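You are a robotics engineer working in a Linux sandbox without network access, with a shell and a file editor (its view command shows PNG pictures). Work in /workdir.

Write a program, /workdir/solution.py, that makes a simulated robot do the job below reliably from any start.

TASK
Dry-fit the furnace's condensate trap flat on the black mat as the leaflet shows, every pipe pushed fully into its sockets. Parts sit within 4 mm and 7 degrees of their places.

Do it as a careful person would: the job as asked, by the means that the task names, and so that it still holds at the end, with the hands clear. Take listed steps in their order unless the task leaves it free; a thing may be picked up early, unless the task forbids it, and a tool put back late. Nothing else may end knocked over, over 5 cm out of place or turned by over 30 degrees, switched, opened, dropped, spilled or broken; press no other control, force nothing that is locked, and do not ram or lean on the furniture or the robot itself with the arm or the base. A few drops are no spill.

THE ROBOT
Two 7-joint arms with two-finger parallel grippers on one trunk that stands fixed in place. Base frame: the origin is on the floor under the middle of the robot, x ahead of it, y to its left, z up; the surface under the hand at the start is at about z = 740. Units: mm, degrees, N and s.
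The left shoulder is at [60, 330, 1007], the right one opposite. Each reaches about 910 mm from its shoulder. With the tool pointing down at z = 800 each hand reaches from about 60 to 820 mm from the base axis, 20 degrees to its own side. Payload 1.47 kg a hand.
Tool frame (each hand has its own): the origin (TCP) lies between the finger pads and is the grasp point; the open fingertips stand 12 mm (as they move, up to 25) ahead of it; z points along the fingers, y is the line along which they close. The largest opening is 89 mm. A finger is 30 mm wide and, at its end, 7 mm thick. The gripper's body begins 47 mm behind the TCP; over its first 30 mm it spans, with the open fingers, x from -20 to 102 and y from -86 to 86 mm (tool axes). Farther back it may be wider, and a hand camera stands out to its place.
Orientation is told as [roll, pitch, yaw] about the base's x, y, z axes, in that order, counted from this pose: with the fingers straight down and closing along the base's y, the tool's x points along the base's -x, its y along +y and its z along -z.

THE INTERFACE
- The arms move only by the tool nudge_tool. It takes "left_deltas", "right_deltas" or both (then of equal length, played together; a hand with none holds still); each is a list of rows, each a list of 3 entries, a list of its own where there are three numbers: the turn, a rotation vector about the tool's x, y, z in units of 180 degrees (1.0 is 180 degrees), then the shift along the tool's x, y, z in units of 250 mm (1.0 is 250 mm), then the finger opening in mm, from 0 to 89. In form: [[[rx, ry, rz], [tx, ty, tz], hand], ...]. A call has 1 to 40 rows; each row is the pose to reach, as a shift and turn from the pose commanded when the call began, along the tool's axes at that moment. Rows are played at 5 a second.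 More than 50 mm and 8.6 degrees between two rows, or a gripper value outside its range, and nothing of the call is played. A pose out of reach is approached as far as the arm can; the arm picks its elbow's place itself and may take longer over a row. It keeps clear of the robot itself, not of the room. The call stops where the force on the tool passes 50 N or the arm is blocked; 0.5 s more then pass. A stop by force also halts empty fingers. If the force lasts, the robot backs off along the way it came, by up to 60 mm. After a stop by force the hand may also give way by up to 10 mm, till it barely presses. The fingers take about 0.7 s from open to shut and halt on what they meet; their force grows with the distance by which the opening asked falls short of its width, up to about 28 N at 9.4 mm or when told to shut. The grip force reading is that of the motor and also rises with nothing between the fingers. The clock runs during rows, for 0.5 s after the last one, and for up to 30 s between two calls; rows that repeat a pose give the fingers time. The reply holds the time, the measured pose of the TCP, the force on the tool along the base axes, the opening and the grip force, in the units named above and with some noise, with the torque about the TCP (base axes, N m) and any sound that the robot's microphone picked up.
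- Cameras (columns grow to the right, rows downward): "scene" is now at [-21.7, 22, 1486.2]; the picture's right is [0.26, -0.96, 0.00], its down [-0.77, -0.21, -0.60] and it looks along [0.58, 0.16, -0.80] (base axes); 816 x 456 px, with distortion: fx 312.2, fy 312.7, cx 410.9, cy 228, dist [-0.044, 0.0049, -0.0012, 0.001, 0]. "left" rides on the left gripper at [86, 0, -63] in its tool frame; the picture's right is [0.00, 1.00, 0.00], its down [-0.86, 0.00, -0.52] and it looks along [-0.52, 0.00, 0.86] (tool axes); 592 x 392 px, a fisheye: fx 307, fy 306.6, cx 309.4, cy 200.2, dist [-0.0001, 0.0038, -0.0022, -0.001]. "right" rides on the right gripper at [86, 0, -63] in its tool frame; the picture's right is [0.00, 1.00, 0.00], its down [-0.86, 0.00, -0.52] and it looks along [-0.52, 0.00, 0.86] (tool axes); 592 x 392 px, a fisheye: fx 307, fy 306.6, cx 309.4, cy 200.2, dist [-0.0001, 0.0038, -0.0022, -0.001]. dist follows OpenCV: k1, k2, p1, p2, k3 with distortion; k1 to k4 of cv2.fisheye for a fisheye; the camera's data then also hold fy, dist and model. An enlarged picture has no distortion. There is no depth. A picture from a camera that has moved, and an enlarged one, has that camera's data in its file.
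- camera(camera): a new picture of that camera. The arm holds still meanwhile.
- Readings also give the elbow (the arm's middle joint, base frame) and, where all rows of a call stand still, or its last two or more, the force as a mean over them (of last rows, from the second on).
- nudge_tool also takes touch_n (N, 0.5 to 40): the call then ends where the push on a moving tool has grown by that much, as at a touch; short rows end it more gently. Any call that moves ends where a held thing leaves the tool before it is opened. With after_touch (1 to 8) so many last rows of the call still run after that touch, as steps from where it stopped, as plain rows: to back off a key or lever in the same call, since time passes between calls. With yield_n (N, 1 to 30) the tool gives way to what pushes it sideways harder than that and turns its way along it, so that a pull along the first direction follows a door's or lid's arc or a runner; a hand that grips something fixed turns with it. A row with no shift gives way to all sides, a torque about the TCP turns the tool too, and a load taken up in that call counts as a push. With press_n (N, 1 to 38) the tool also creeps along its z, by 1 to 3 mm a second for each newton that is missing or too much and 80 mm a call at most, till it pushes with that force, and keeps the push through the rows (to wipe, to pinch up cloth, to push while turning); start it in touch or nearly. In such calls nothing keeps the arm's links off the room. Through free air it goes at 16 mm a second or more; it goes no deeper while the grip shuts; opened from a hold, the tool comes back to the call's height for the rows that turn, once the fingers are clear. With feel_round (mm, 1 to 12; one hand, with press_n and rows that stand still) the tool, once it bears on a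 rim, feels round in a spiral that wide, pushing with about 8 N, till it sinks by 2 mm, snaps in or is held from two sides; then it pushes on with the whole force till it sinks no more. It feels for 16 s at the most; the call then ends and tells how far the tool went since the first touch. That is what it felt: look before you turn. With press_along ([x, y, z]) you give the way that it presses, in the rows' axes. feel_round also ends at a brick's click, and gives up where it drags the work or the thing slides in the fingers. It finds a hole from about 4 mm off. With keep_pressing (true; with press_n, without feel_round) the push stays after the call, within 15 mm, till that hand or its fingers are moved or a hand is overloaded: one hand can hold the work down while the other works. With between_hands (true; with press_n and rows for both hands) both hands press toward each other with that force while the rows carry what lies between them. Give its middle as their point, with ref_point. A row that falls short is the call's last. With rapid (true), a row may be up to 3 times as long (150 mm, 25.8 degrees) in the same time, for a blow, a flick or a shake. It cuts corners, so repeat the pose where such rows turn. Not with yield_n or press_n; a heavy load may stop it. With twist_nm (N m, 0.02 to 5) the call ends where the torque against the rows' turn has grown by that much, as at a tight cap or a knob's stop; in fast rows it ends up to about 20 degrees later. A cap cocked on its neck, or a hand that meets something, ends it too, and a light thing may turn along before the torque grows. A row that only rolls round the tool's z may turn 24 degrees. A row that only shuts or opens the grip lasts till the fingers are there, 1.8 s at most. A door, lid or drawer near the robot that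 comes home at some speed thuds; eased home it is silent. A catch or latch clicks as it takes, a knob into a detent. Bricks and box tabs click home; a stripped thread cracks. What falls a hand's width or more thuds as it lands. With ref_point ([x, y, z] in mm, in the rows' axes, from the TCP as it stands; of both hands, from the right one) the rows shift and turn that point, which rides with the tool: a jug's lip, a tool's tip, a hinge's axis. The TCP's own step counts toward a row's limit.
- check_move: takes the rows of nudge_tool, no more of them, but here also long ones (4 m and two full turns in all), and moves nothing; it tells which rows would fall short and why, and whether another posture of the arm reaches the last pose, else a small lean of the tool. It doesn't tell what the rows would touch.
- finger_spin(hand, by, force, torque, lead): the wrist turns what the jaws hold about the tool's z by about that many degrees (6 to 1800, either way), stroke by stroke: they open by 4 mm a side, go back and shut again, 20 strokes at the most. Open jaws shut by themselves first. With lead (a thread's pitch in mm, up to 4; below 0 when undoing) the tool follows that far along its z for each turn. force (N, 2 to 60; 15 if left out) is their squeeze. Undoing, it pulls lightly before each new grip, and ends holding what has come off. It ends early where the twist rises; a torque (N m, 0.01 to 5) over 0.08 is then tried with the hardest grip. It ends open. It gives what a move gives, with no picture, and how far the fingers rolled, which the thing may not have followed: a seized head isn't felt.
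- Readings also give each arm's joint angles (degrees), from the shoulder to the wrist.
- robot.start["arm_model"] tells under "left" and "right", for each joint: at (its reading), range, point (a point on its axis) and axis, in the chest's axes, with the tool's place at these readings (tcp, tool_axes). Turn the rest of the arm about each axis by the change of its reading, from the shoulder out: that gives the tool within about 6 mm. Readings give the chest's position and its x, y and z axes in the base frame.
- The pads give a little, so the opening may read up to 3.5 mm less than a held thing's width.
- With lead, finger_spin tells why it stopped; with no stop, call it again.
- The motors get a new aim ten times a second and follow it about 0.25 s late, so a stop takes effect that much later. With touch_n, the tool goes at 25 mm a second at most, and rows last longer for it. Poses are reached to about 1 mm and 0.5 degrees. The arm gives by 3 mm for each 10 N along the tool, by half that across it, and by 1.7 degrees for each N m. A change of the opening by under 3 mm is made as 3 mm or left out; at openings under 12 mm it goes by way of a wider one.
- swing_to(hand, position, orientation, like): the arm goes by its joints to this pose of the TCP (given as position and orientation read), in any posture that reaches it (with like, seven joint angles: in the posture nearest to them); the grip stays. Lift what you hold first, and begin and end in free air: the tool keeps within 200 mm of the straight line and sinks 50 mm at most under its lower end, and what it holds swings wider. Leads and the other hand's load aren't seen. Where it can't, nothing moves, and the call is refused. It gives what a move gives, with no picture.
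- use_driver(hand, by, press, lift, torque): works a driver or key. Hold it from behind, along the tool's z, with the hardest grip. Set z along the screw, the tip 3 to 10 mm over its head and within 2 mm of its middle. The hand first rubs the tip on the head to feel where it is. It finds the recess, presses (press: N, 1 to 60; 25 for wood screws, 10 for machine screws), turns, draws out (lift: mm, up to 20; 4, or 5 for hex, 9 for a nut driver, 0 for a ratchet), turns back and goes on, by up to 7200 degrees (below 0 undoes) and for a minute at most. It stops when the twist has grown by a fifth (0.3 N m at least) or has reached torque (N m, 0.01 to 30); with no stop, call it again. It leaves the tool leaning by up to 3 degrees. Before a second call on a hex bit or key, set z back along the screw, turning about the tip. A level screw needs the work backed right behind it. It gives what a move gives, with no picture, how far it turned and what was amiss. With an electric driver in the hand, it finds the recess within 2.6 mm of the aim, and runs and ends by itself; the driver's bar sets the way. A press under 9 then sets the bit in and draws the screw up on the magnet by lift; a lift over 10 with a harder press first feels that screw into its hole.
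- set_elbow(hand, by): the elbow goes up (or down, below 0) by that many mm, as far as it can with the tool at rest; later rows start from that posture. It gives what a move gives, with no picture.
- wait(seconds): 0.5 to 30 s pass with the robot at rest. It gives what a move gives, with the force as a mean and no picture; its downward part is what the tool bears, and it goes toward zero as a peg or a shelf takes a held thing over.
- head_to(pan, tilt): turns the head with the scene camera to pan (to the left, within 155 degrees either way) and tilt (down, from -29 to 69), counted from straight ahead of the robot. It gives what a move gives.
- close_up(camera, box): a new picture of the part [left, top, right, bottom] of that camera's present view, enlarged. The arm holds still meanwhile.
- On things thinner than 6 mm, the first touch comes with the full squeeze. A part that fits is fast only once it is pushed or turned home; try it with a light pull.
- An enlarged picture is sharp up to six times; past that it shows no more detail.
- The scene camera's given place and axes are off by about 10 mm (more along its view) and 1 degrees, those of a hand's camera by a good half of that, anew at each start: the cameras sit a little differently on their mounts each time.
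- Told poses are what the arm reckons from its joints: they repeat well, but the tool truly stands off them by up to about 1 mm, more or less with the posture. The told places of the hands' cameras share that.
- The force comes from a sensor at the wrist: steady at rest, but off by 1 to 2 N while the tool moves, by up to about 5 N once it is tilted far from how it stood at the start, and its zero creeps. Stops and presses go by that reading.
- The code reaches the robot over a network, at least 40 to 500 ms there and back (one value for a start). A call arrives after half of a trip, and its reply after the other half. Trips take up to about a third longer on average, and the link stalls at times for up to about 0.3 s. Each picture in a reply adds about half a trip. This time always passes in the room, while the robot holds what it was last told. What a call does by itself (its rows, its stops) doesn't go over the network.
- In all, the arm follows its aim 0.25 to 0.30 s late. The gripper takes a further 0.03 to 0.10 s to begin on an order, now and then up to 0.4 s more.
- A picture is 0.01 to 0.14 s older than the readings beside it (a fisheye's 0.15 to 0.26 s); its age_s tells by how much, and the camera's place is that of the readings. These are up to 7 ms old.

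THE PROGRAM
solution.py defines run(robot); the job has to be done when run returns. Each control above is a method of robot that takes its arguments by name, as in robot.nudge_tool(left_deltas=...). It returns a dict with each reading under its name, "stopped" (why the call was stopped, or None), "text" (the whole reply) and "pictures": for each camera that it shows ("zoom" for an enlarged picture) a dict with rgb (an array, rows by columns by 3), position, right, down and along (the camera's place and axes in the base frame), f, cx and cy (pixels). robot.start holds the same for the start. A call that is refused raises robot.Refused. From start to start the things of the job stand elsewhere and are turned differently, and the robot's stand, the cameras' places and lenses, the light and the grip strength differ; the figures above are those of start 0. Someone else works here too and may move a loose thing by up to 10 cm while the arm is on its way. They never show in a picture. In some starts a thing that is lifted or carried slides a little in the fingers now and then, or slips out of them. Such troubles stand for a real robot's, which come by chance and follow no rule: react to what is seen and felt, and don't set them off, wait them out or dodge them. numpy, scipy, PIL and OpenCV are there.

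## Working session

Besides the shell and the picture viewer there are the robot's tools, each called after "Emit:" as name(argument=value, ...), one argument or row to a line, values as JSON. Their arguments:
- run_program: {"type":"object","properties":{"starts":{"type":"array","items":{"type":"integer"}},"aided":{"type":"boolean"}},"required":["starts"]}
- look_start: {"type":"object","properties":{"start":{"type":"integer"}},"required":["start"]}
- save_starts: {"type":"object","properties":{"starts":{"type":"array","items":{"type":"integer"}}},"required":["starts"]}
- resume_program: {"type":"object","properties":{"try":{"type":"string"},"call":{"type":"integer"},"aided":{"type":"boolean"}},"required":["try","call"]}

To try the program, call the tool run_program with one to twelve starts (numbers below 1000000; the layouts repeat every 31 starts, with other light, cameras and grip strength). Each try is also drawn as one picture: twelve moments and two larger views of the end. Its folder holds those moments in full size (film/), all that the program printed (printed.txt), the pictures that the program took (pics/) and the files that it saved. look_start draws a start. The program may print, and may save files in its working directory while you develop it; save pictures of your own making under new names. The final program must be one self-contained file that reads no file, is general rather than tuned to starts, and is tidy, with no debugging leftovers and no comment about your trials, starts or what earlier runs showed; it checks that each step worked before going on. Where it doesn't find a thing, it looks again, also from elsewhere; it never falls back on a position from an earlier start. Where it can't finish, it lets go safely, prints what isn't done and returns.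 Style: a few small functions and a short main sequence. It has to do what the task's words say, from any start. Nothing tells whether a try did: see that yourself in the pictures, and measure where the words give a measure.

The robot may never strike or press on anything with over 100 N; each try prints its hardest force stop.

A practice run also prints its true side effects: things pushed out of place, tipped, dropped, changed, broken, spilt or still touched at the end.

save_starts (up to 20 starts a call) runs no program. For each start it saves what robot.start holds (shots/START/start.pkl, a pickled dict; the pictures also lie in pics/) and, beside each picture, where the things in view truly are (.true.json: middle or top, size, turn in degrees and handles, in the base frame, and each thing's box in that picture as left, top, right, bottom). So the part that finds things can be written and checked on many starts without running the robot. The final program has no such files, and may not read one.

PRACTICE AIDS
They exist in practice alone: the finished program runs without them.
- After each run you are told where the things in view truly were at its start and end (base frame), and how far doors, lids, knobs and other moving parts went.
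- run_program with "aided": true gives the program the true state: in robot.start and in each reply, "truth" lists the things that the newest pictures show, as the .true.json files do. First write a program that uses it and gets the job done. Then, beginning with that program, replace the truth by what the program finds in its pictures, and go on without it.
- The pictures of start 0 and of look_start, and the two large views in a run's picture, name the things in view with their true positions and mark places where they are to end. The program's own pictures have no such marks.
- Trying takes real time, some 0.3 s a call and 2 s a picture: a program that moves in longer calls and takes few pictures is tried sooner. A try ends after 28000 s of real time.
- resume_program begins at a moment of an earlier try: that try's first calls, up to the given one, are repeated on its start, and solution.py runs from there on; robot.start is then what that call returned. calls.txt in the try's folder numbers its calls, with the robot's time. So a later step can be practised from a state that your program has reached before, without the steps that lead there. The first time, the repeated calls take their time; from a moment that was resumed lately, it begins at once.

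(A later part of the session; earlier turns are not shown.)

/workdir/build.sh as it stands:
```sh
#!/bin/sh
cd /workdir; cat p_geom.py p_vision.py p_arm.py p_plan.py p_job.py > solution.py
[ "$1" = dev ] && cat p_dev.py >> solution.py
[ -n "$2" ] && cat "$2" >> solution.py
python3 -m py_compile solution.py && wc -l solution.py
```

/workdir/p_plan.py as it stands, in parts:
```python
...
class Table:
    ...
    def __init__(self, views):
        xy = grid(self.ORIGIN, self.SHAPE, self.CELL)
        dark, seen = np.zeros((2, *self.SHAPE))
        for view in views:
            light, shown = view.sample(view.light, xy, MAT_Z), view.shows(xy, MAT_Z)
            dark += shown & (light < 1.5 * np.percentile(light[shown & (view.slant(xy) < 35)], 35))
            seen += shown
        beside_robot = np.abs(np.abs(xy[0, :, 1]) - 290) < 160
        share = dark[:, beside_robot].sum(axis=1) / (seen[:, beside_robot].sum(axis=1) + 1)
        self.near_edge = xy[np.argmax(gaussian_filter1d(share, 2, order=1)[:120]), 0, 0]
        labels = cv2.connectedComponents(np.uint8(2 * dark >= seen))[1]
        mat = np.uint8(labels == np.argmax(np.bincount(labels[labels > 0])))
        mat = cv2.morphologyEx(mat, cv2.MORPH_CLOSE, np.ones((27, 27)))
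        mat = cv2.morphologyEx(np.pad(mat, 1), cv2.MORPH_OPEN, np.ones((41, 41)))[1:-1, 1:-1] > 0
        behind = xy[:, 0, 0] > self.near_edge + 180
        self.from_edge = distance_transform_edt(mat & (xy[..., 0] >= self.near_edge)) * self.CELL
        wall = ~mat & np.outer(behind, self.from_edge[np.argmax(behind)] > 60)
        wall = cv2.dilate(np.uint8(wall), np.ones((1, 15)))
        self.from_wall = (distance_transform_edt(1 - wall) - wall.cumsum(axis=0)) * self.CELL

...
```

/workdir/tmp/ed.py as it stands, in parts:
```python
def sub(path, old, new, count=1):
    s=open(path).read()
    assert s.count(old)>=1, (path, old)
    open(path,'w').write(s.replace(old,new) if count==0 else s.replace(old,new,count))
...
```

```bash
cd /workdir && sed -n 331,620p p_job.py; cat p_dev.py
```

```text
    if near.support > 0.3:
        return near.motion
    shape = [transform(invert(cell.trap), piece) for part in joined for piece in part.pieces()]
    for pose in matches(top_view(view), shape, np.arange(0, 360, 6)) if len(joined) > 1 else ():
        rough = compose(pose, invert(cell.trap))
        far = fit(view, [part.at(compose(rough, part.pose)) for part in joined], wide=True)
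        if far.support > 0.7:
            return compose(far.motion, rough)
    return np.zeros(3)


def built_on(cell, step):
    return any(host_of(other) == step for other in cell.laid)


def enclosed(cell, step):
    """Whether the step's part is a pipe that has a fitting at its other end too."""
    return is_pipe(step) and built_on(cell, step)


def anchor_of(step):
    """The fitting from which the step's pipe, or the pipe that takes its fitting, sets out."""
    host = host_of(step) or step
    return host_of(host) if is_pipe(host) else host


def anchored(cell, step):
    """The trap's frame, shifted to where the step's anchor was seen."""
    anchor = anchor_of(step)
    return cell.trap + (cell.laid[anchor].pose - seated(cell.trap, anchor).pose) * (1, 1, 0)


def locate(cell, view, step, reach):
    """A step's part in a picture: where it last lay, or up to so far out along the line of its socket."""
    trap, others = anchored(cell, step), [part for other, part in cell.laid.items() if other != step]
    gaps = [0] if enclosed(cell, step) else range(0, reach + 1, 7)
    pitches = KINDS[step.kind].pitches[:1 if cell.laid[step].fitted else None]
    part = max(*(refine(view, replace(cell.laid[step], pitch=pitch), others, not is_pipe(step)) for pitch in pitches),
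               *(refine(view, seated(trap, step, gap), others) for gap in gaps), key=lambda part: part.merit)
    if enclosed(cell, step):
        part.pose[:2] += offset(trap, step, part)[0] * unit(trap[2] + step.push)
    part.fitted = offset(trap, step, part)[0] < SOCKET_DEPTH - 4
    return part


def best_frame(cell, steps):
    """The pose of the trap that suits the parts of these steps best."""
    def misfit(trap):
        return np.ravel([offset(trap, step, cell.laid[step]) * (1, 1, 0.5) for step in steps])

    return least_squares(misfit, cell.trap, loss="soft_l1").x


def measure(cell, view, current=None):
    """Find the trap as a whole, then each of its parts that is in view."""
    motion = trap_motion(cell, view)
    cell.trap = compose(motion, cell.trap)
    cell.laid = {step: cell.laid[step].at(compose(motion, cell.laid[step].pose)) for step in STEPS if step in cell.laid}
    for step, last in list(cell.laid.items()):
        if view.slant(last.pose[:2]) < 38 and view.shows(last.pose[:2]):
            part = locate(cell, view, step, 42 if step == current else 14)
            if part.support > 0.5 and (np.abs(offset(cell.trap, step, part)) < (48, 25, 15)).all():
                cell.laid[step] = part
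            elif view.holds(last, 38) and (not built_on(cell, step) or part.support < 0.1 and not is_pipe(step)):
                cell.forget(step)
                raise Trouble(f"the {step.kind} was not where it had been")
    settled = [step for step, part in cell.laid.items() if part.fitted and step != current and not enclosed(cell, step)]
    cell.trap = best_frame(cell, settled or STEPS[:1])
    cell.note([view])


def inspect_trap(cell, hand, heading, current=None):
    measure(cell, look(cell, hand, transform(cell.trap, TRAP_MIDDLE), heading, OVERVIEW), current)


def inspect_joint(cell, joint):
    """Look with the pusher's camera; how far the step's part is out of its seat, aside and turned."""
    step = joint.step
    rear = ends(step)[0] - STAGING_GAP
    front = np.linalg.norm(np.subtract(step.place, anchor_of(step).place)[:2]) + 25
    middle, height = on_line(cell.trap, step, (rear + front) / 2), max(CLOSE_UP, 1.15 * (front - rear))
    measure(cell, look(cell, joint.pusher, middle, joint.heading(cell.trap), height), step)
    return offset(anchored(cell, step), step, cell.laid[step])


def faults(cell):
    """Look at the whole trap; for the tee and for each run's last part, how much setting it right would gain."""
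    inspect_trap(cell, cell.hands[0], 0)
    steps = [step for step in STEPS if not enclosed(cell, step)]
    by_tee = frame_of(cell.laid[STEPS[0]], STEPS[0])
    gains = {STEPS[0]: max(np.hypot(*offset(by_tee, step, cell.laid[step])[:2]) for step in steps) - 1}
    for end in RUN_ENDS:
        line = invert(line_of(seated(cell.trap, end), end))
        shifts = [transform(line, [cell.laid[step].pose[:2], seated(cell.trap, step).pose[:2]]) for step in steps]
        along = [seen[0] - place[0] for seen, place in shifts if abs(place[1]) < 1]
        _, aside, spin = offset(cell.trap, end, cell.laid[end])
        gains[end] = max(np.ptp(along), *np.abs(along), abs(aside), abs(spin) / 2)
    return gains


# ---------------------------------------------------------------- joining

SQUEEZE_N = 2.5
DRAW = 10.0
BACK_OFF = 14.0


def glide(hand, goal):
    """Slide what the hand holds a short way, in which nothing should resist it."""
    start = hand.pose()
    hand.move(goal, step=1.5, settle=1)
    if np.linalg.norm(hand.read("position") - goal[:3]) > 3.5:
        hand.move(start, step=3)
        raise Trouble(f"what the {hand.name} hand holds has caught")


def set_down(cell, joint, part, goal, rise=0.0):
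    """Grip a fitting and shift it to a pose nearby, raised a little on the way."""
    hand = joint.pusher
    take(cell, hand, joint.grip(part), 2 * FITTING_R)
    hand.move(raised(joint.grip(part), rise))
    glide(hand, raised(joint.grip(goal), rise))
    hand.move(joint.grip(goal), settle=2)
    hand.trim(joint.grip(goal))
    release(hand)


def thread(cell, joint):
    """Start a fitting on its pipe: stand it at the sagging end, then lift the pipe and draw it in."""
    step, hand, host = joint.step, joint.pusher, host_of(joint.step)
    fitting, pipe = cell.laid[step], cell.laid[host]
    line = frame_of(pipe, host)
    confirm(cell, hand, fitting, joint.grip(fitting))
    cell.laid[step], cell.threaded = seated(line, step, SOCKET_DEPTH + 1), None
    set_down(cell, joint, fitting, cell.laid[step], rise=3)
    take(cell, hand, joint.pinch(pipe), 2 * PIPE_R)
    level = joint.pinch(pipe, level=True)
    hand.move(level, settle=2)
    hand.trim(level)
    glide(hand, shifted(level, -DRAW * unit(line[2] + step.push)))
    cell.threaded = step
    release(hand)


def back_up(cell, joint):
    """Set the holder's fingers behind the far end of the run; they stand apart at the tee's open socket."""
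    hand, clear = joint.holder, joint.backing(cell.trap, BACK_OFF)
    opening = 14 if joint.step.backstop == STEPS[1].backstop else 0
    travel(cell, hand, beside(cell, hand, raised(clear, LIFT)), opening=opening)
    hand.move(raised(clear, LIFT), settle=2)
    lower(hand, clear)
    hand.move(joint.backing(cell.trap, 2), step=3, settle=2)


def aim(cell, joint, trap, gap):
    """The pusher's pose that holds its part at the socket's height, this far in front of the seat."""
    part = cell.laid[joint.step]
    return raised(joint.grip(part.at(seated(trap, joint.step, gap).pose)), AXIS_Z - part.height())


def enter(cell, joint):
    """Bring a pipe's end into its socket."""
    step, host = joint.step, host_of(joint.step)
    mouth = on_line(cell.trap, step, ends(step)[1] - SOCKET_DEPTH)
    seen = transform(compose(frame_of(cell.laid[host], host), invert(cell.trap)), mouth)
    start, goal = (aim(cell, joint, cell.trap + np.r_[seen - mouth, 0], gap) for gap in (STAGING_GAP - 3, 10))
    joint.pusher.move(start, step=4, settle=2)
    joint.pusher.trim(start)
    glide(joint.pusher, goal)


def squeeze(joint, way):
    """Press the run together with the holder, till the pusher feels it."""
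    unloaded = joint.pusher.read("wrist_force")[:2]
    for _ in range(8):
        joint.holder.shift(np.r_[-2 * way, 0], settle=2)
        if (unloaded - joint.pusher.read("wrist_force")[:2]) @ way > SQUEEZE_N:
            return


def push_home(cell, joint):
    """Grip the step's part and slide it to the stop, while the other hand backs the trap."""
    step, pusher, holder, part = joint.step, joint.pusher, joint.holder, cell.laid[joint.step]
    if not part.fitted:
        confirm(cell, pusher, part, joint.grip(part))
    take(cell, pusher, joint.grip(part), 2 * KINDS[step.kind].radius)
    back_up(cell, joint)
    cell.threaded = None
    if is_pipe(step) and not part.fitted:
        enter(cell, joint)
    glide(pusher, aim(cell, joint, cell.trap, 0))
    pusher.trim(aim(cell, joint, cell.trap, 0))
    squeeze(joint, unit(cell.trap[2] + step.push))
    holder.move(joint.backing(cell.trap, BACK_OFF), step=3, settle=2)
    release(pusher)
    cell.laid[step] = seated(cell.trap, step)
    park(cell, holder)


def lay_first(cell, step):
    """Lay the grey tee where the trap is to be built."""
    cell.trap = cell.home()
    tee = examine(cell, cell.hands[0], stage(cell, step, 0), 90)
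    if (np.abs(offset(cell.trap, step, tee)) > (6, 8, 3)).any():
        raise Trouble("the grey tee did not stay where it was laid")
    cell.loose.remove(tee)
    cell.trap = frame_of(tee, step)
    cell.laid[step] = seated(cell.trap, step)


def join(cell, step):
    """Fit a step's part, if it is not in yet, and see that it sits."""
    joint = plan_joint(cell.table, cell.hands, cell.trap, step)
    if step not in cell.laid:
        if not is_pipe(step):
            join(cell, host_of(step))
        cell.laid[step] = stage(cell, step, STAGING_GAP)
        cell.loose.remove(cell.laid[step])
    for _ in range(8):
        gap, _, spin = inspect_joint(cell, joint)
        if gap < 2.2 and abs(spin) < 5:
            return
        if cell.laid[step].pitch:
            cell.forget(step)
            raise Trouble(f"the {step.kind} has tipped")
        if is_pipe(step) or gap < SOCKET_DEPTH - 2.5 + DRAW * (cell.threaded == step):
            push_home(cell, joint)
        else:
            thread(cell, joint)
        inspect_trap(cell, joint.pusher, joint.heading(cell.trap), step)
    raise Trouble(f"the {step.kind} does not go fully home")


def true_up(cell):
    """Set the tee straight, or push a run together again, for as long as that is worth it."""
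    for _ in range(10):
        step, gain = max(faults(cell).items(), key=lambda entry: entry[1])
        if gain < 2:
            return
        joint = plan_joint(cell.table, cell.hands, cell.trap, step if host_of(step) else STEPS[1])._replace(step=step)
        inspect_joint(cell, joint)
        if host_of(step):
            push_home(cell, joint)
        else:
            set_down(cell, joint, cell.laid[step], seated(cell.trap, step))
    if max(faults(cell).values()) > 4:
        raise Trouble("not every part sits true")


def let_go(cell):
    """Put back whatever is carried, open both hands and take them away."""
    for hand in cell.hands:
        if hand.read("gripper_force") > 8 and hand.read("opening") > 20 and hand.pose()[2] > hand.source[2] + 8:
            travel(cell, hand, raised(hand.source, LIFT), step=35)
            hand.move(hand.source, touch_n=6)
        if 0 < hand.opening < 89:
            release(hand)
    for hand in cell.hands:
        park(cell, hand)


def build(cell):
    """Do the steps that are left, in the leaflet's order."""
    while cell.todo:
        step = cell.todo[0]
        (join if host_of(step) else lay_first)(cell, step)
        cell.todo.remove(step)
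    true_up(cell)


def run(robot):
    cell = Cell(robot)
    for _ in range(15):
        try:
            if cell.table:
                let_go(cell)
                search(cell)
            else:
                survey(cell)
            build(cell)
            break
        except (Trouble, robot.Refused) as trouble:
            setback = str(trouble)
    else:
        print(f"Not done: {setback}. Still to fit: {', '.join(step.kind for step in cell.todo) or 'nothing'}.")
    with suppress(Trouble, robot.Refused):
        let_go(cell)


# ================= development shim (not part of the final program)
import builtins, pickle, traceback, time as _time
np.set_printoptions(precision=1,suppress=True,linewidth=200)
_log=open('log.txt','w');_calls=open('trace.txt','w');_S={'truth':{},'n':0,'t':0,'views':[],'last':None}
def log(*a): builtins.print(f"[{_S['n']} t{_S['t']:.0f}]",*a,file=_log);_log.flush()
def print(*a): log('PRINT',*a);builtins.print(*a)
def _tpart(t):
    n=t['name'];c=np.array(t['centre'][:2]);y=t['yaw']
    if 'tee' in n: p=Part(n.split()[0]+' tee',np.r_[c-9.7*unit(y),y])
    elif 'elbow' in n: p=Part('elbow',np.r_[c-9.7*(unit(y)+unit(y+90)),y])
    elif 'pipe' in n: p=Part(n.split()[0]+' pipe',np.r_[c,y+90])
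    elif 'cap' in n: p=Part('cap',np.r_[c,y+90])
    elif 'adapter' in n: p=Part('adapter',np.r_[c+10.5*unit(y),y+180])
    elif 'barb' in n: p=Part('barb',np.r_[c-12*unit(y),y])
    else: return None
    p.raw=t;return p
def _true(part):
    T=[p for p in map(_tpart,_S['last'] or []) if p and p.kind==part.kind]
    if not T: return '(no truth)'
    t=min(T,key=lambda t:np.linalg.norm(t.pose[:2]-part.pose[:2]));e=part.pose-t.pose;tw=KINDS[part.kind].twin;e[2]=(e[2]+tw/2)%tw-tw/2
    return f"err{e} z{t.raw['centre'][2]} tilt{t.raw['tilt']}"
class _Spy:
    def __init__(s,r): s.r=r;s.start=r.start;s.Refused=r.Refused
    def __getattr__(s,name):
        def call(**k):
            _S['n']+=1
            r=getattr(s.r,name)(**k)
            if 'time_s' in r: _S['t']=r['time_s']
            if r.get('truth') is not None and name in('camera','close_up'): _S['last']=r['truth']
            if name=='nudge_tool':
                h='left' if 'left_deltas' in k else 'right';o='right' if h=='left' else 'left'
                builtins.print(_S['n'],r['time_s'],h[0],len(k[h+'_deltas']),r[h+'_position'],r[h+'_orientation'],'F',r[h+'_wrist_force'],'M',r[h+'_moment'],'o',r[h+'_opening'],r[h+'_gripper_force'],'|',r[o+'_position'],r[o+'_orientation'],r[o+'_wrist_force'],'q',np.round(r[h+'_joint angles']).astype(int).tolist(),file=_calls)
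                ex=[l for l in r['text'].split('\n') if l and 'joints allow' not in l and not l.startswith(('time_s','left_','right_','chest','head','truth'))]
                if ex: log('  reply:',' / '.join(ex)[:260])
            else: builtins.print(_S['n'],name,file=_calls)
            _calls.flush();return r
        return call
def _wrap(name,after=None,before=None):
    f=globals()[name]
    def g(*a,**k):
        if before: before(*a,**k)
        try: r=f(*a,**k)
        except Trouble as t:
            if not getattr(t,'logged',0): log('TROUBLE in',name,t);t.logged=1
            raise
        if after: after(r,*a,**k)
        return r
    globals()[name]=g
def _errors(T,steps,trap):
    """true offsets (out, aside, spin) of the steps' parts from the best rigid fit, and the worst in the grey tee's frame"""
    got={}
    for st in steps:
        w=seated(trap,st);C=[p for p in T if p.kind==st.kind and np.linalg.norm(p.pose[:2]-w.pose[:2])<45]
        if C:
            t=min(C,key=lambda t:np.linalg.norm(t.pose[:2]-w.pose[:2]));tw=KINDS[st.kind].twin
            if 'name' not in t.raw: pass
            elif st.kind in('barb','adapter'): t=_tpart({**t.raw,'yaw':w.pose[2]+180*(st.kind=='adapter')})
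            elif st.kind=='cap' and abs(wrap(t.pose[2]-w.pose[2]))>90: t=_tpart({**t.raw,'yaw':t.raw['yaw']+180})
            t.pose[2]=w.pose[2]+(t.pose[2]-w.pose[2]+tw/2)%tw-tw/2;got[st]=t
    if not got: return 'no truth'
    near={st:t for st,t in got.items() if offset(trap,st,t)[0]<12} or got
    f=lambda tr:np.concatenate([offset(tr,st,t)*(1,1,0.3) for st,t in near.items()])
    best=least_squares(f,trap).x
    out=' '.join('%d:%.1f,%.1f,%.0f'%(STEPS.index(st),*offset(best,st,t))+('z%d'%t.raw['centre'][2] if 'pipe' in st.kind or t.raw['centre'][2]!=757 else '') for st,t in got.items())
    w=max(np.hypot(*offset(best,st,t)[:2]) for st,t in near.items())
    g=''
    if STEPS[0] in got:
        tg=compose(got[STEPS[0]].pose,invert(np.array(STEPS[0].place,float)));g=' G-frame %.1f'%max(np.hypot(*offset(tg,st,t)[:2]) for st,t in near.items())
    return f'worst {w:.1f}{g} frame err {trap-best} | {out}'
def _seen(v,cell,*a,**k):
    _S['views'].append(dict(n=_S['n'],picture=v.picture,mounting=a[0].mounting,truth=_S['last'],trap=cell.trap,laid=[(STEPS.index(s),p.pose,p.fitted) for s,p in cell.laid.items()],loose=[(p.kind,p.pose) for p in cell.loose]))
    _S['hand']=a[0]
def _measured(r,c,v,*a):
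    h=_S['hand'];st=[s for s in STEPS if s in c.laid and v.slant(c.laid[s].pose[:2])<38 and v.shows(c.laid[s].pose[:2])]
    log('  measure',h.name[0],'H%.0f'%(v.eye[2]-AXIS_Z),'trap',c.trap,'|',' '.join('%d:%.1f,%.1f,%.1f'%(STEPS.index(s),*offset(c.trap,s,c.laid[s]))+('(s%.2f)'%c.laid[s].support if c.laid[s].support<0.85 else '') for s in st))
    if _S['last']: log('     TRUE',_errors([p for p in map(_tpart,_S['last']) if p],[s for s in STEPS if s in c.laid],c.trap))
_wrap('look',_seen)
_wrap('survey',lambda r,c:log('survey edge',c.table.near_edge,len(c.loose),'parts',[h.mounting for h in c.hands]))
_wrap('examine',lambda p,c,h,*a:log(' examine',h.name[0],p.kind,p.pose,'pitch %d'%p.pitch if p.pitch else '','s%.2f'%p.support,_true(p)))
_wrap('carry',None,lambda c,p,w:log(' carry',w.hand.name[0],p.kind,'pitch %d'%p.pitch if p.pitch else '','w %.0f'%w.width,w.pick,'->',w.place))
_wrap('join',None,lambda c,s:log('STEP',STEPS.index(s),s.kind))
_wrap('lay_first',None,lambda c,s:log('STEP 0'))
_wrap('search',lambda r,c:log(' found',len(c.loose),'loose',len(c.laid),'laid'),lambda c,*a:log('SEARCH',a))
_wrap('plan_joint',lambda j,*a:log(' joint',j.pusher.name[0],j[3:]))
_wrap('measure',_measured)
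_wrap('faults',lambda r,c:log('INSPECT',{STEPS.index(s):round(float(g),1) for s,g in r.items()}))
_wrap('level',lambda r,c,s:log('  levelled',[(p.kind,p.pitch) for p in c.loose if p.pitch]),lambda c,s:log(' LEVEL',s))
_wrap('shove',lambda r,c,p:log('  shoved to',p.pose),lambda c,p:log(' SHOVE',p.kind,p.pose))
for _n in('thread','push_home'): _wrap(_n,(lambda n:lambda r,c,j,*a:log(' ',n,'ok'))(_n))
def _sq(r,j,w): log('  squeezed: pusher %.1f holder %.1f N, holder at %s'%(-j.pusher.read('wrist_force')[:2]@w,j.holder.read('wrist_force')[:2]@w,'%.1f'%((j.holder.pose()-j.backing(_S['cell'].trap))[:2]@w)))
_wrap('squeeze',_sq)
def confirm(cell,hand,part,pose,_f=confirm):
    global refine
    r=refine
    def spy(v,p,o):
        s=r(v,p,o);log('  confirm',hand.name[0],p.kind,'lean %.0f slant %.0f'%(pose[4],v.slant(p.pose[:2])),'d',s.pose-p.pose,'s%.2f m%.0f'%(s.support,s.merit),'p%d'%s.pitch,_true(p));return s
    refine=spy
    try: _f(cell,hand,part,pose)
    finally: refine=r
_wrap('build');_wrap('let_go')
_wrap('survey',None,lambda c:_S.update(cell=c))
_run=run
def run(robot):
    try: _run(_Spy(robot))
    except Exception: log(traceback.format_exc());raise
    finally: pickle.dump(_S['views'],open('views.pkl','wb'));log('END')
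```

```bash
cd /workdir && cat tmp/maps3.py && cat tmp/feas.py && cat tmp/ed.py
```

```text
"""maps.py: Table maps of the dev starts with the true leaflet; tmp/m.png"""
import sys,glob,pickle,json,re,os
from PIL import Image
os.chdir('/workdir/tmp')
exec(open('/workdir/solution.py').read().split("class _Spy")[0].replace("open('log.txt','w')","None").replace("open('trace.txt','w')","None"))
def load(f,m):
    p=json.load(open(f));p={k:np.array(v) if isinstance(v,list) else v for k,v in p.items()};p['rgb']=np.array(Image.open(f[:-5]+'.png').convert('RGB'));return View(p,m)
D={}
for d in sorted(glob.glob('/workdir/runs/02[347]_start*')): D[int(d.split('start')[1])]=d
ims=[];TAB={}
for k,d in sorted(D.items()):
    L=open(d+'/log.txt').read();M=[np.array(x.split(','),float) for x in re.findall(r'array\(\[([^\]]+)\]\)',L.split('\n')[0])]
    fs=sorted((f for f in glob.glob(d+'/pics/*.json') if not re.search('/000_|true|zoom|scene',f)),key=lambda f:int(f.split('/')[-1].split('_')[0]))
    table=Table([load(fs[i],M['right' in fs[i].split('/')[-1]]) for i in range(10)])
    lf=next(t for v in pickle.load(open(d+'/views.pkl','rb')) for t in v['truth'] or [] if 'leaflet' in t['name'])
    out=[]
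    for h in(70,120,200):
        v=np.arange(-210,211,5.);P=transform(np.r_[lf['centre'][:2],lf['yaw']],np.c_[v,np.full(len(v),-96+0.5*h)]);m=table.read(table.from_wall,P)+0.4*h
        out.append('h%d mid %.0f ends %.0f %.0f'%(h,np.median(m),m[:12].max(),m[-12:].max()))
    builtins.print(k,*out)
    im=np.zeros((*Table.SHAPE,3),np.uint8)+60;im[table.from_edge>0]=0;w=table.from_wall<0;im[w]=np.clip(120-table.from_wall[w],0,255)[:,None]
    C=transform(np.r_[lf['centre'][:2],lf['yaw']],[(-210,-96),(210,-96),(210,96),(-210,96)])
    cv2.polylines(im,[((C-Table.ORIGIN)/2.5)[:,::-1].astype(np.int32)],True,(255,0,0),2)
    im=np.ascontiguousarray(cv2.resize(im[::-1,::-1],None,fx=.55,fy=.55));cv2.putText(im,str(k),(5,180),0,.7,(255,255,0),2);ims.append(im);TAB[k]=(table.near_edge,lf)
Image.fromarray(np.vstack([np.hstack(ims[i:i+4]) for i in range(0,16,4)])).save('/workdir/tmp/m.png')
"""feas.py: reach of every joint and first pick on the dev starts"""
import sys,glob,pickle,json,re,os
from PIL import Image
os.chdir('/workdir/tmp')
exec(open('/workdir/solution.py').read().split("class _Spy")[0].replace("open('log.txt','w')","None").replace("open('trace.txt','w')","None"))
def load(f,m):
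    p=json.load(open(f));p={k:np.array(v) if isinstance(v,list) else v for k,v in p.items()};p['rgb']=np.array(Image.open(f[:-5]+'.png').convert('RGB'));return View(p,m)
D={}
for d in sorted(glob.glob('/workdir/runs/02[347]_start*')): D[int(d.split('start')[1])]=d
class R: start={}
for k,d in sorted(D.items()):
    if len(sys.argv)>1 and str(k) not in sys.argv[1:]: continue
    L=open(d+'/log.txt').read();M=[np.array(x.split(','),float) for x in re.findall(r'array\(\[([^\]]+)\]\)',L.split('\n')[0])]
    fs=sorted((f for f in glob.glob(d+'/pics/*.json') if not re.search('/000_|true|zoom|scene',f)),key=lambda f:int(f.split('/')[-1].split('_')[0]))
    V=[load(fs[i],M['right' in fs[i].split('/')[-1]]) for i in range(10)]
    c=Cell(R);c.table=Table(V);c.note(V);c.trap=c.home();out=[]
    for s in STEPS[1:]:
        try:
            j=plan_joint(c.table,c.hands,c.trap,s);P=[j.grip(seated(c.trap,s,g)) for g in(0,STAGING_GAP)]+[j.backing(c.trap,g) for g in(0,BACK_OFF)]
            out.append('%s%d/%d h%.0f'%(j.pusher.name[0],j.lean,j.hold_lean,min(c.table.headroom(p) for p in P)))
        except Trouble: out.append('XXXX')
    bad=[]
    for p in c.loose:
        s=next(s for s in STEPS if s.kind==p.kind);all_=c.loose;B=in_the_way(c,s);c.loose=[q for q in all_ if q not in B];w=route(c,p,[seated(c.trap,s,STAGING_GAP*(s is not STEPS[0])).pose]);c.loose=all_
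        if w and w.cost>45: bad.append('%s cost %.0f'%(p.kind,w.cost))
        if not w: bad.append(p.kind)
    builtins.print(k,len(c.loose),' '.join(o if int(o.split('h')[-1] if 'h' in o else 0)<40 else '.' for o in out),'no route:',bad,flush=True)
def sub(path, old, new, count=1):
    s=open(path).read()
    assert s.count(old)>=1, (path, old)
    open(path,'w').write(s.replace(old,new) if count==0 else s.replace(old,new,count))
def between(path, a, b, new):
    s=open(path).read();i=s.index(a);j=s.index(b,i) if b else len(s)
    open(path,'w').write(s[:i]+new+s[j:])
```

```bash
cd /workdir && export OMP_NUM_THREADS=1 && time python3 tmp/maps3.py
```

```text
0 h70 mid -8 ends -7 4 h120 mid -14 ends -12 -1 h200 mid -22 ends -21 -8
1 h70 mid -8 ends -8 -7 h120 mid -13 ends -13 -12 h200 mid -21 ends -21 -20
2 h70 mid -14 ends -14 14 h120 mid -20 ends -20 10 h200 mid -29 ends -30 24
3 h70 mid -7 ends 1 -7 h120 mid -12 ends -4 -12 h200 mid -20 ends -12 -21
4 h70 mid -9 ends 9 -7 h120 mid -15 ends 4 -12 h200 mid -23 ends 7 -22
5 h70 mid -4 ends -2 -7 h120 mid -10 ends -7 -12 h200 mid -18 ends -15 -20
6 h70 mid -10 ends -9 7 h120 mid -16 ends -15 3 h200 mid -25 ends -24 -4
7 h70 mid -11 ends 12 -12 h120 mid -17 ends 8 -18 h200 mid -26 ends 13 -27
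8 h70 mid -13 ends 9 -15 h120 mid -19 ends 5 -20 h200 mid -28 ends 4 -29
9 h70 mid -11 ends 10 -10 h120 mid -16 ends 5 -16 h200 mid -25 ends 1 -24
10 h70 mid -13 ends -12 12 h120 mid -19 ends -18 8 h200 mid -28 ends -28 13
11 h70 mid -14 ends 14 -15 h120 mid -20 ends 10 -21 h200 mid -30 ends 22 -30
12 h70 mid -11 ends 15 -10 h120 mid -17 ends 10 -16 h200 mid -26 ends 18 -26
13 h70 mid -8 ends -7 3 h120 mid -13 ends -12 -2 h200 mid -21 ends -20 -10
14 h70 mid -8 ends -7 -0 h120 mid -13 ends -12 -5 h200 mid -21 ends -20 -13
15 h70 mid -13 ends 11 -12 h120 mid -19 ends 7 -18 h200 mid -28 ends 13 -28
real	0m8.379s
user	0m7.222s
sys	0m1.049s
```

View /workdir/tmp/m.png

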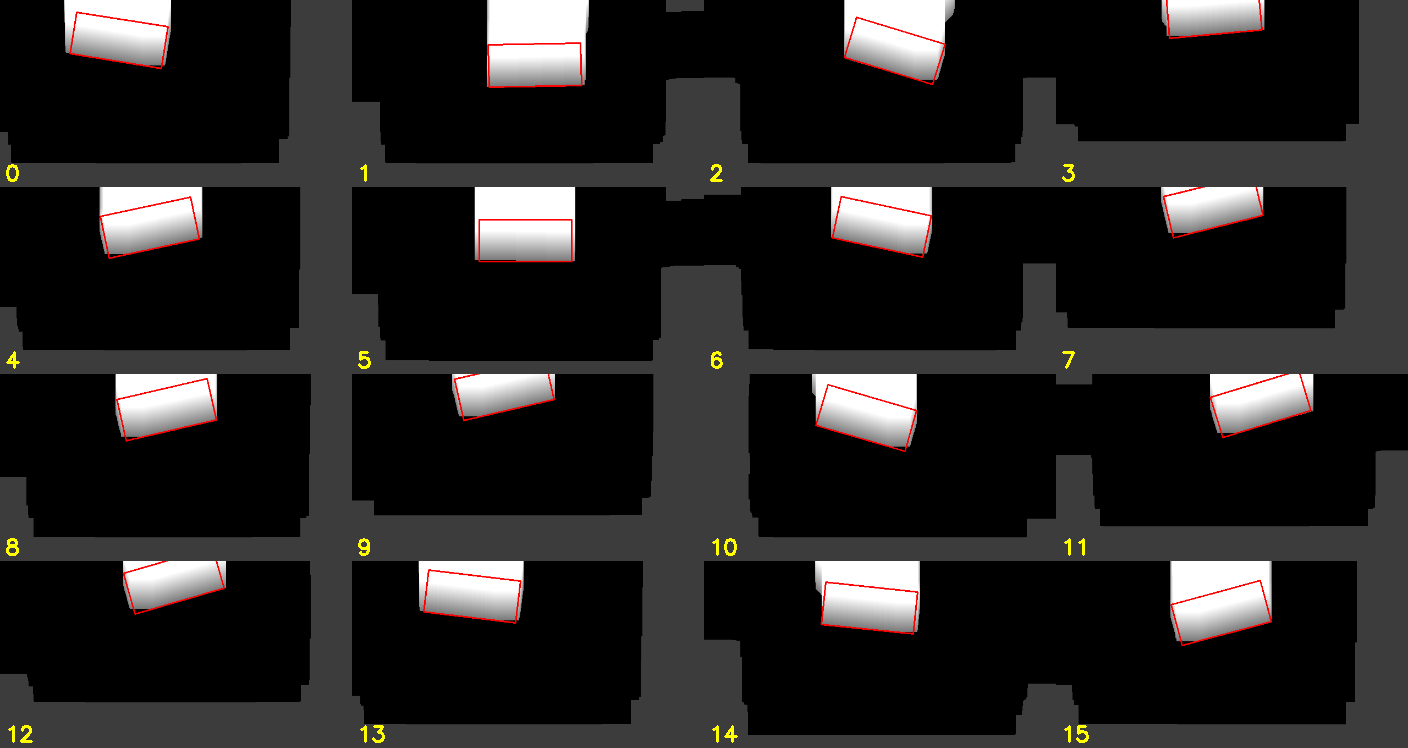

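```bash
cd /workdir && export OMP_NUM_THREADS=1 && python3 - <<'E'
import sys;sys.path.insert(0,'tmp')
from ed import *
sub('p_plan.py',"""        wall = ~mat & np.outer(behind, self.from_edge[np.argmax(behind)] > 60)
        wall = cv2.dilate(np.uint8(wall), np.ones((1, 15)))
""","""        wall = np.uint8(~mat & np.outer(behind, self.from_edge[np.argmax(behind)] > 60))
        corners = cv2.dilate(wall, np.ones((19, 19))) & (labels == 0)
        wall = cv2.dilate(wall | corners, np.ones((1, 15)))
""")
E
./build.sh dev && python3 tmp/maps3.py && time python3 tmp/feas.py
```

```text
1548 solution.py
0 h70 mid -9 ends -7 -6 h120 mid -14 ends -12 -11 h200 mid -23 ends -21 -17
1 h70 mid -9 ends -9 -7 h120 mid -14 ends -14 -12 h200 mid -22 ends -22 -20
2 h70 mid -14 ends -14 -4 h120 mid -20 ends -20 -8 h200 mid -30 ends -30 24
3 h70 mid -7 ends -6 -7 h120 mid -12 ends -11 -12 h200 mid -21 ends -19 -21
4 h70 mid -10 ends -6 -7 h120 mid -16 ends -11 -12 h200 mid -25 ends 7 -22
5 h70 mid -4 ends -2 -7 h120 mid -10 ends -7 -12 h200 mid -18 ends -15 -20
6 h70 mid -11 ends -9 -5 h120 mid -16 ends -15 -10 h200 mid -25 ends -24 -8
7 h70 mid -11 ends -3 -12 h120 mid -17 ends -7 -18 h200 mid -26 ends 13 -27
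8 h70 mid -13 ends -3 -15 h120 mid -19 ends -8 -20 h200 mid -28 ends -1 -29
9 h70 mid -11 ends -5 -10 h120 mid -17 ends -10 -16 h200 mid -26 ends 1 -24
10 h70 mid -13 ends -12 -5 h120 mid -19 ends -18 -10 h200 mid -29 ends -28 13
11 h70 mid -14 ends -4 -15 h120 mid -20 ends -8 -21 h200 mid -30 ends 22 -30
12 h70 mid -11 ends -3 -10 h120 mid -17 ends -7 -16 h200 mid -26 ends 18 -26
13 h70 mid -8 ends -7 -7 h120 mid -13 ends -12 -12 h200 mid -22 ends -20 -20
14 h70 mid -8 ends -7 -5 h120 mid -13 ends -12 -10 h200 mid -21 ends -20 -18
15 h70 mid -13 ends -4 -12 h120 mid -19 ends -8 -18 h200 mid -28 ends 13 -28
0 14 . . . . . . . . . . . l0/0 h35 . no route: []
1 14 l16/-9 h32 . . . . l0/0 h21 . . . r0/0 h25 . r8/0 h13 . no route: ['cap cost 55']
2 14 . . . . . . . . . . . l0/0 h35 . no route: []
3 14 . . . . . . . . . . . . . no route: ['cap cost 55']
4 14 . . . . . . . . . . . . . no route: []
5 14 . . . . . . . . . . . l0/0 h35 . no route: []
6 14 . . . . . . . . . . . . . no route: []
7 14 . . . . . . . . . . . . . no route: []
8 14 . . . . . . . . . . . . . no route: []
9 14 . . . . . . . . . . . . . no route: []
10 14 . . . . . . . l0/0 h37 . l0/0 h38 . l0/0 h25 . no route: []
11 14 . . . . . . . . . l0/0 h16 . l-8/9 h21 . no route: ['cap cost 90']
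12 14 . . . . . . . . . . . . . no route: []
13 14 . . . . . . . . . . . . . no route: []
14 14 . . . . . . . . . . . . . no route: []
15 14 l16/0 h32 l8/0 h32 . . . . . . . . . . . no route: []
real	7m51.048s
user	7m50.410s
sys	0m0.592s
```

View /workdir/tmp/m.png

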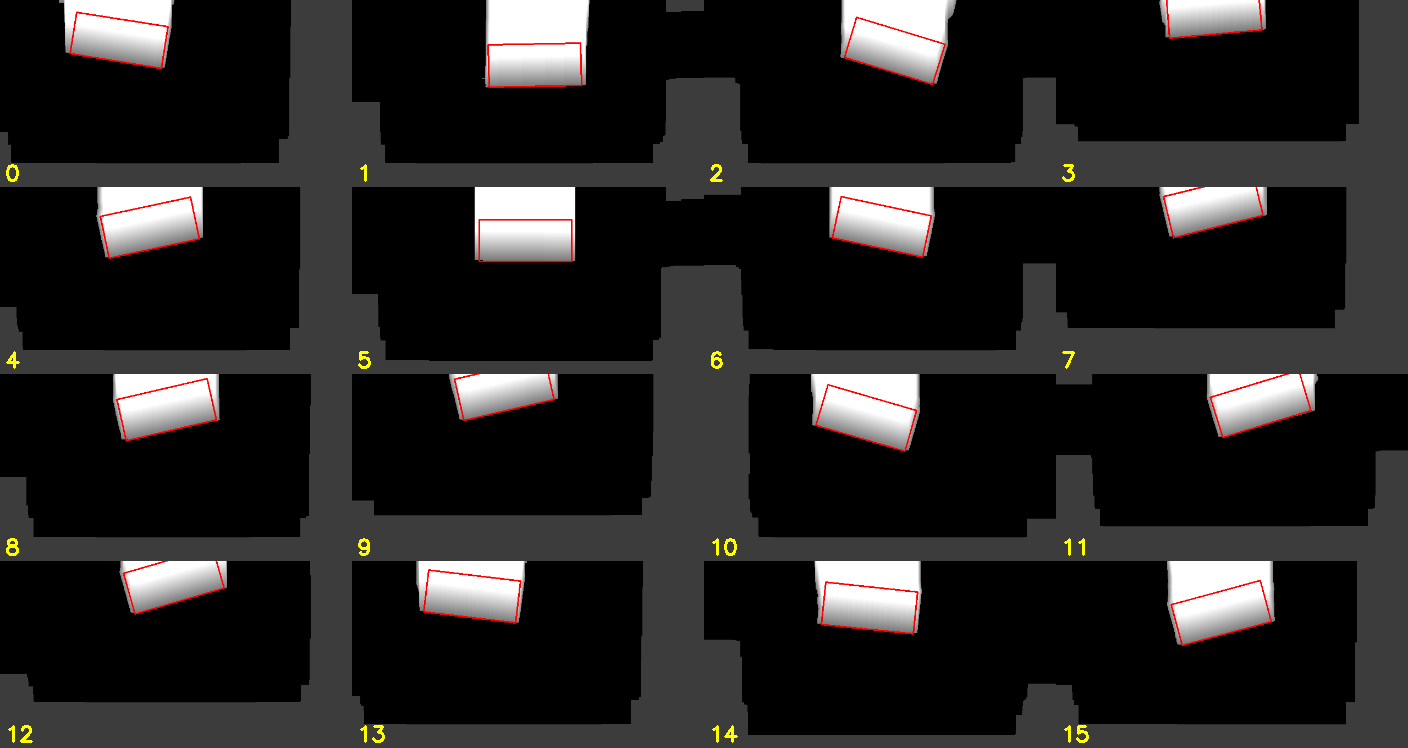

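```bash
cd /workdir && export OMP_NUM_THREADS=1 && grep -n "np.ones((1, " p_plan.py && sed -i 's/np.ones((1, 15))/np.ones((1, 23))/' p_plan.py && ./build.sh dev && python3 tmp/maps3.py | awk '{print $1,$6,$7,$12,$13,$18,$19}' | tr '\n' ';' ; (timeout 500 python3 tmp/feas.py 1 11 15 > tmp/f1.txt & timeout 500 python3 tmp/feas.py 10 2 5 > tmp/f2.txt; wait); echo; cat tmp/f1.txt tmp/f2.txt
```

```text
97:        wall = cv2.dilate(wall | corners, np.ones((1, 15)))
1548 solution.py
0 -8 -6 -14 -11 -22 -18;1 -9 -7 -15 -12 -23 -20;2 -17 -4 -23 -8 -33 -12;3 -6 -8 -11 -13 -19 -22;4 -6 -9 -11 -14 -18 -24;5 -2 -7 -7 -12 -15 -20;6 -11 -5 -17 -10 -26 -17;7 -3 -15 -7 -20 -14 -29;8 -3 -17 -8 -22 -15 -30;9 -5 -12 -10 -17 -17 -26;10 -15 -5 -21 -10 -31 -15;11 -4 -18 -8 -22 -12 -32;12 -3 -13 -7 -19 -13 -29;13 -8 -7 -13 -12 -22 -20;14 -8 -5 -13 -10 -21 -18;15 -4 -15 -8 -21 -15 -31;
1 14 l16/-9 h32 . . . . l0/0 h21 . . . r0/0 h25 . r8/0 h13 . no route: ['cap cost 55']
11 14 . . . . . . . . . l0/0 h16 . l-8/9 h21 . no route: ['cap cost 90']
15 14 l16/0 h27 l8/0 h27 . . . . . . . . . . . no route: []
2 14 . . . . . . . l0/0 h38 . . . l0/0 h32 . no route: []
5 14 . . . . . . . . . . . l0/0 h35 . no route: []
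10 14 . . . . . . . l0/0 h34 . l0/0 h36 . l0/0 h22 . no route: []
```

```bash
cd /workdir && mkdir -p old/v031 && cp p_*.py old/v031/
```

```text
(no output)
```

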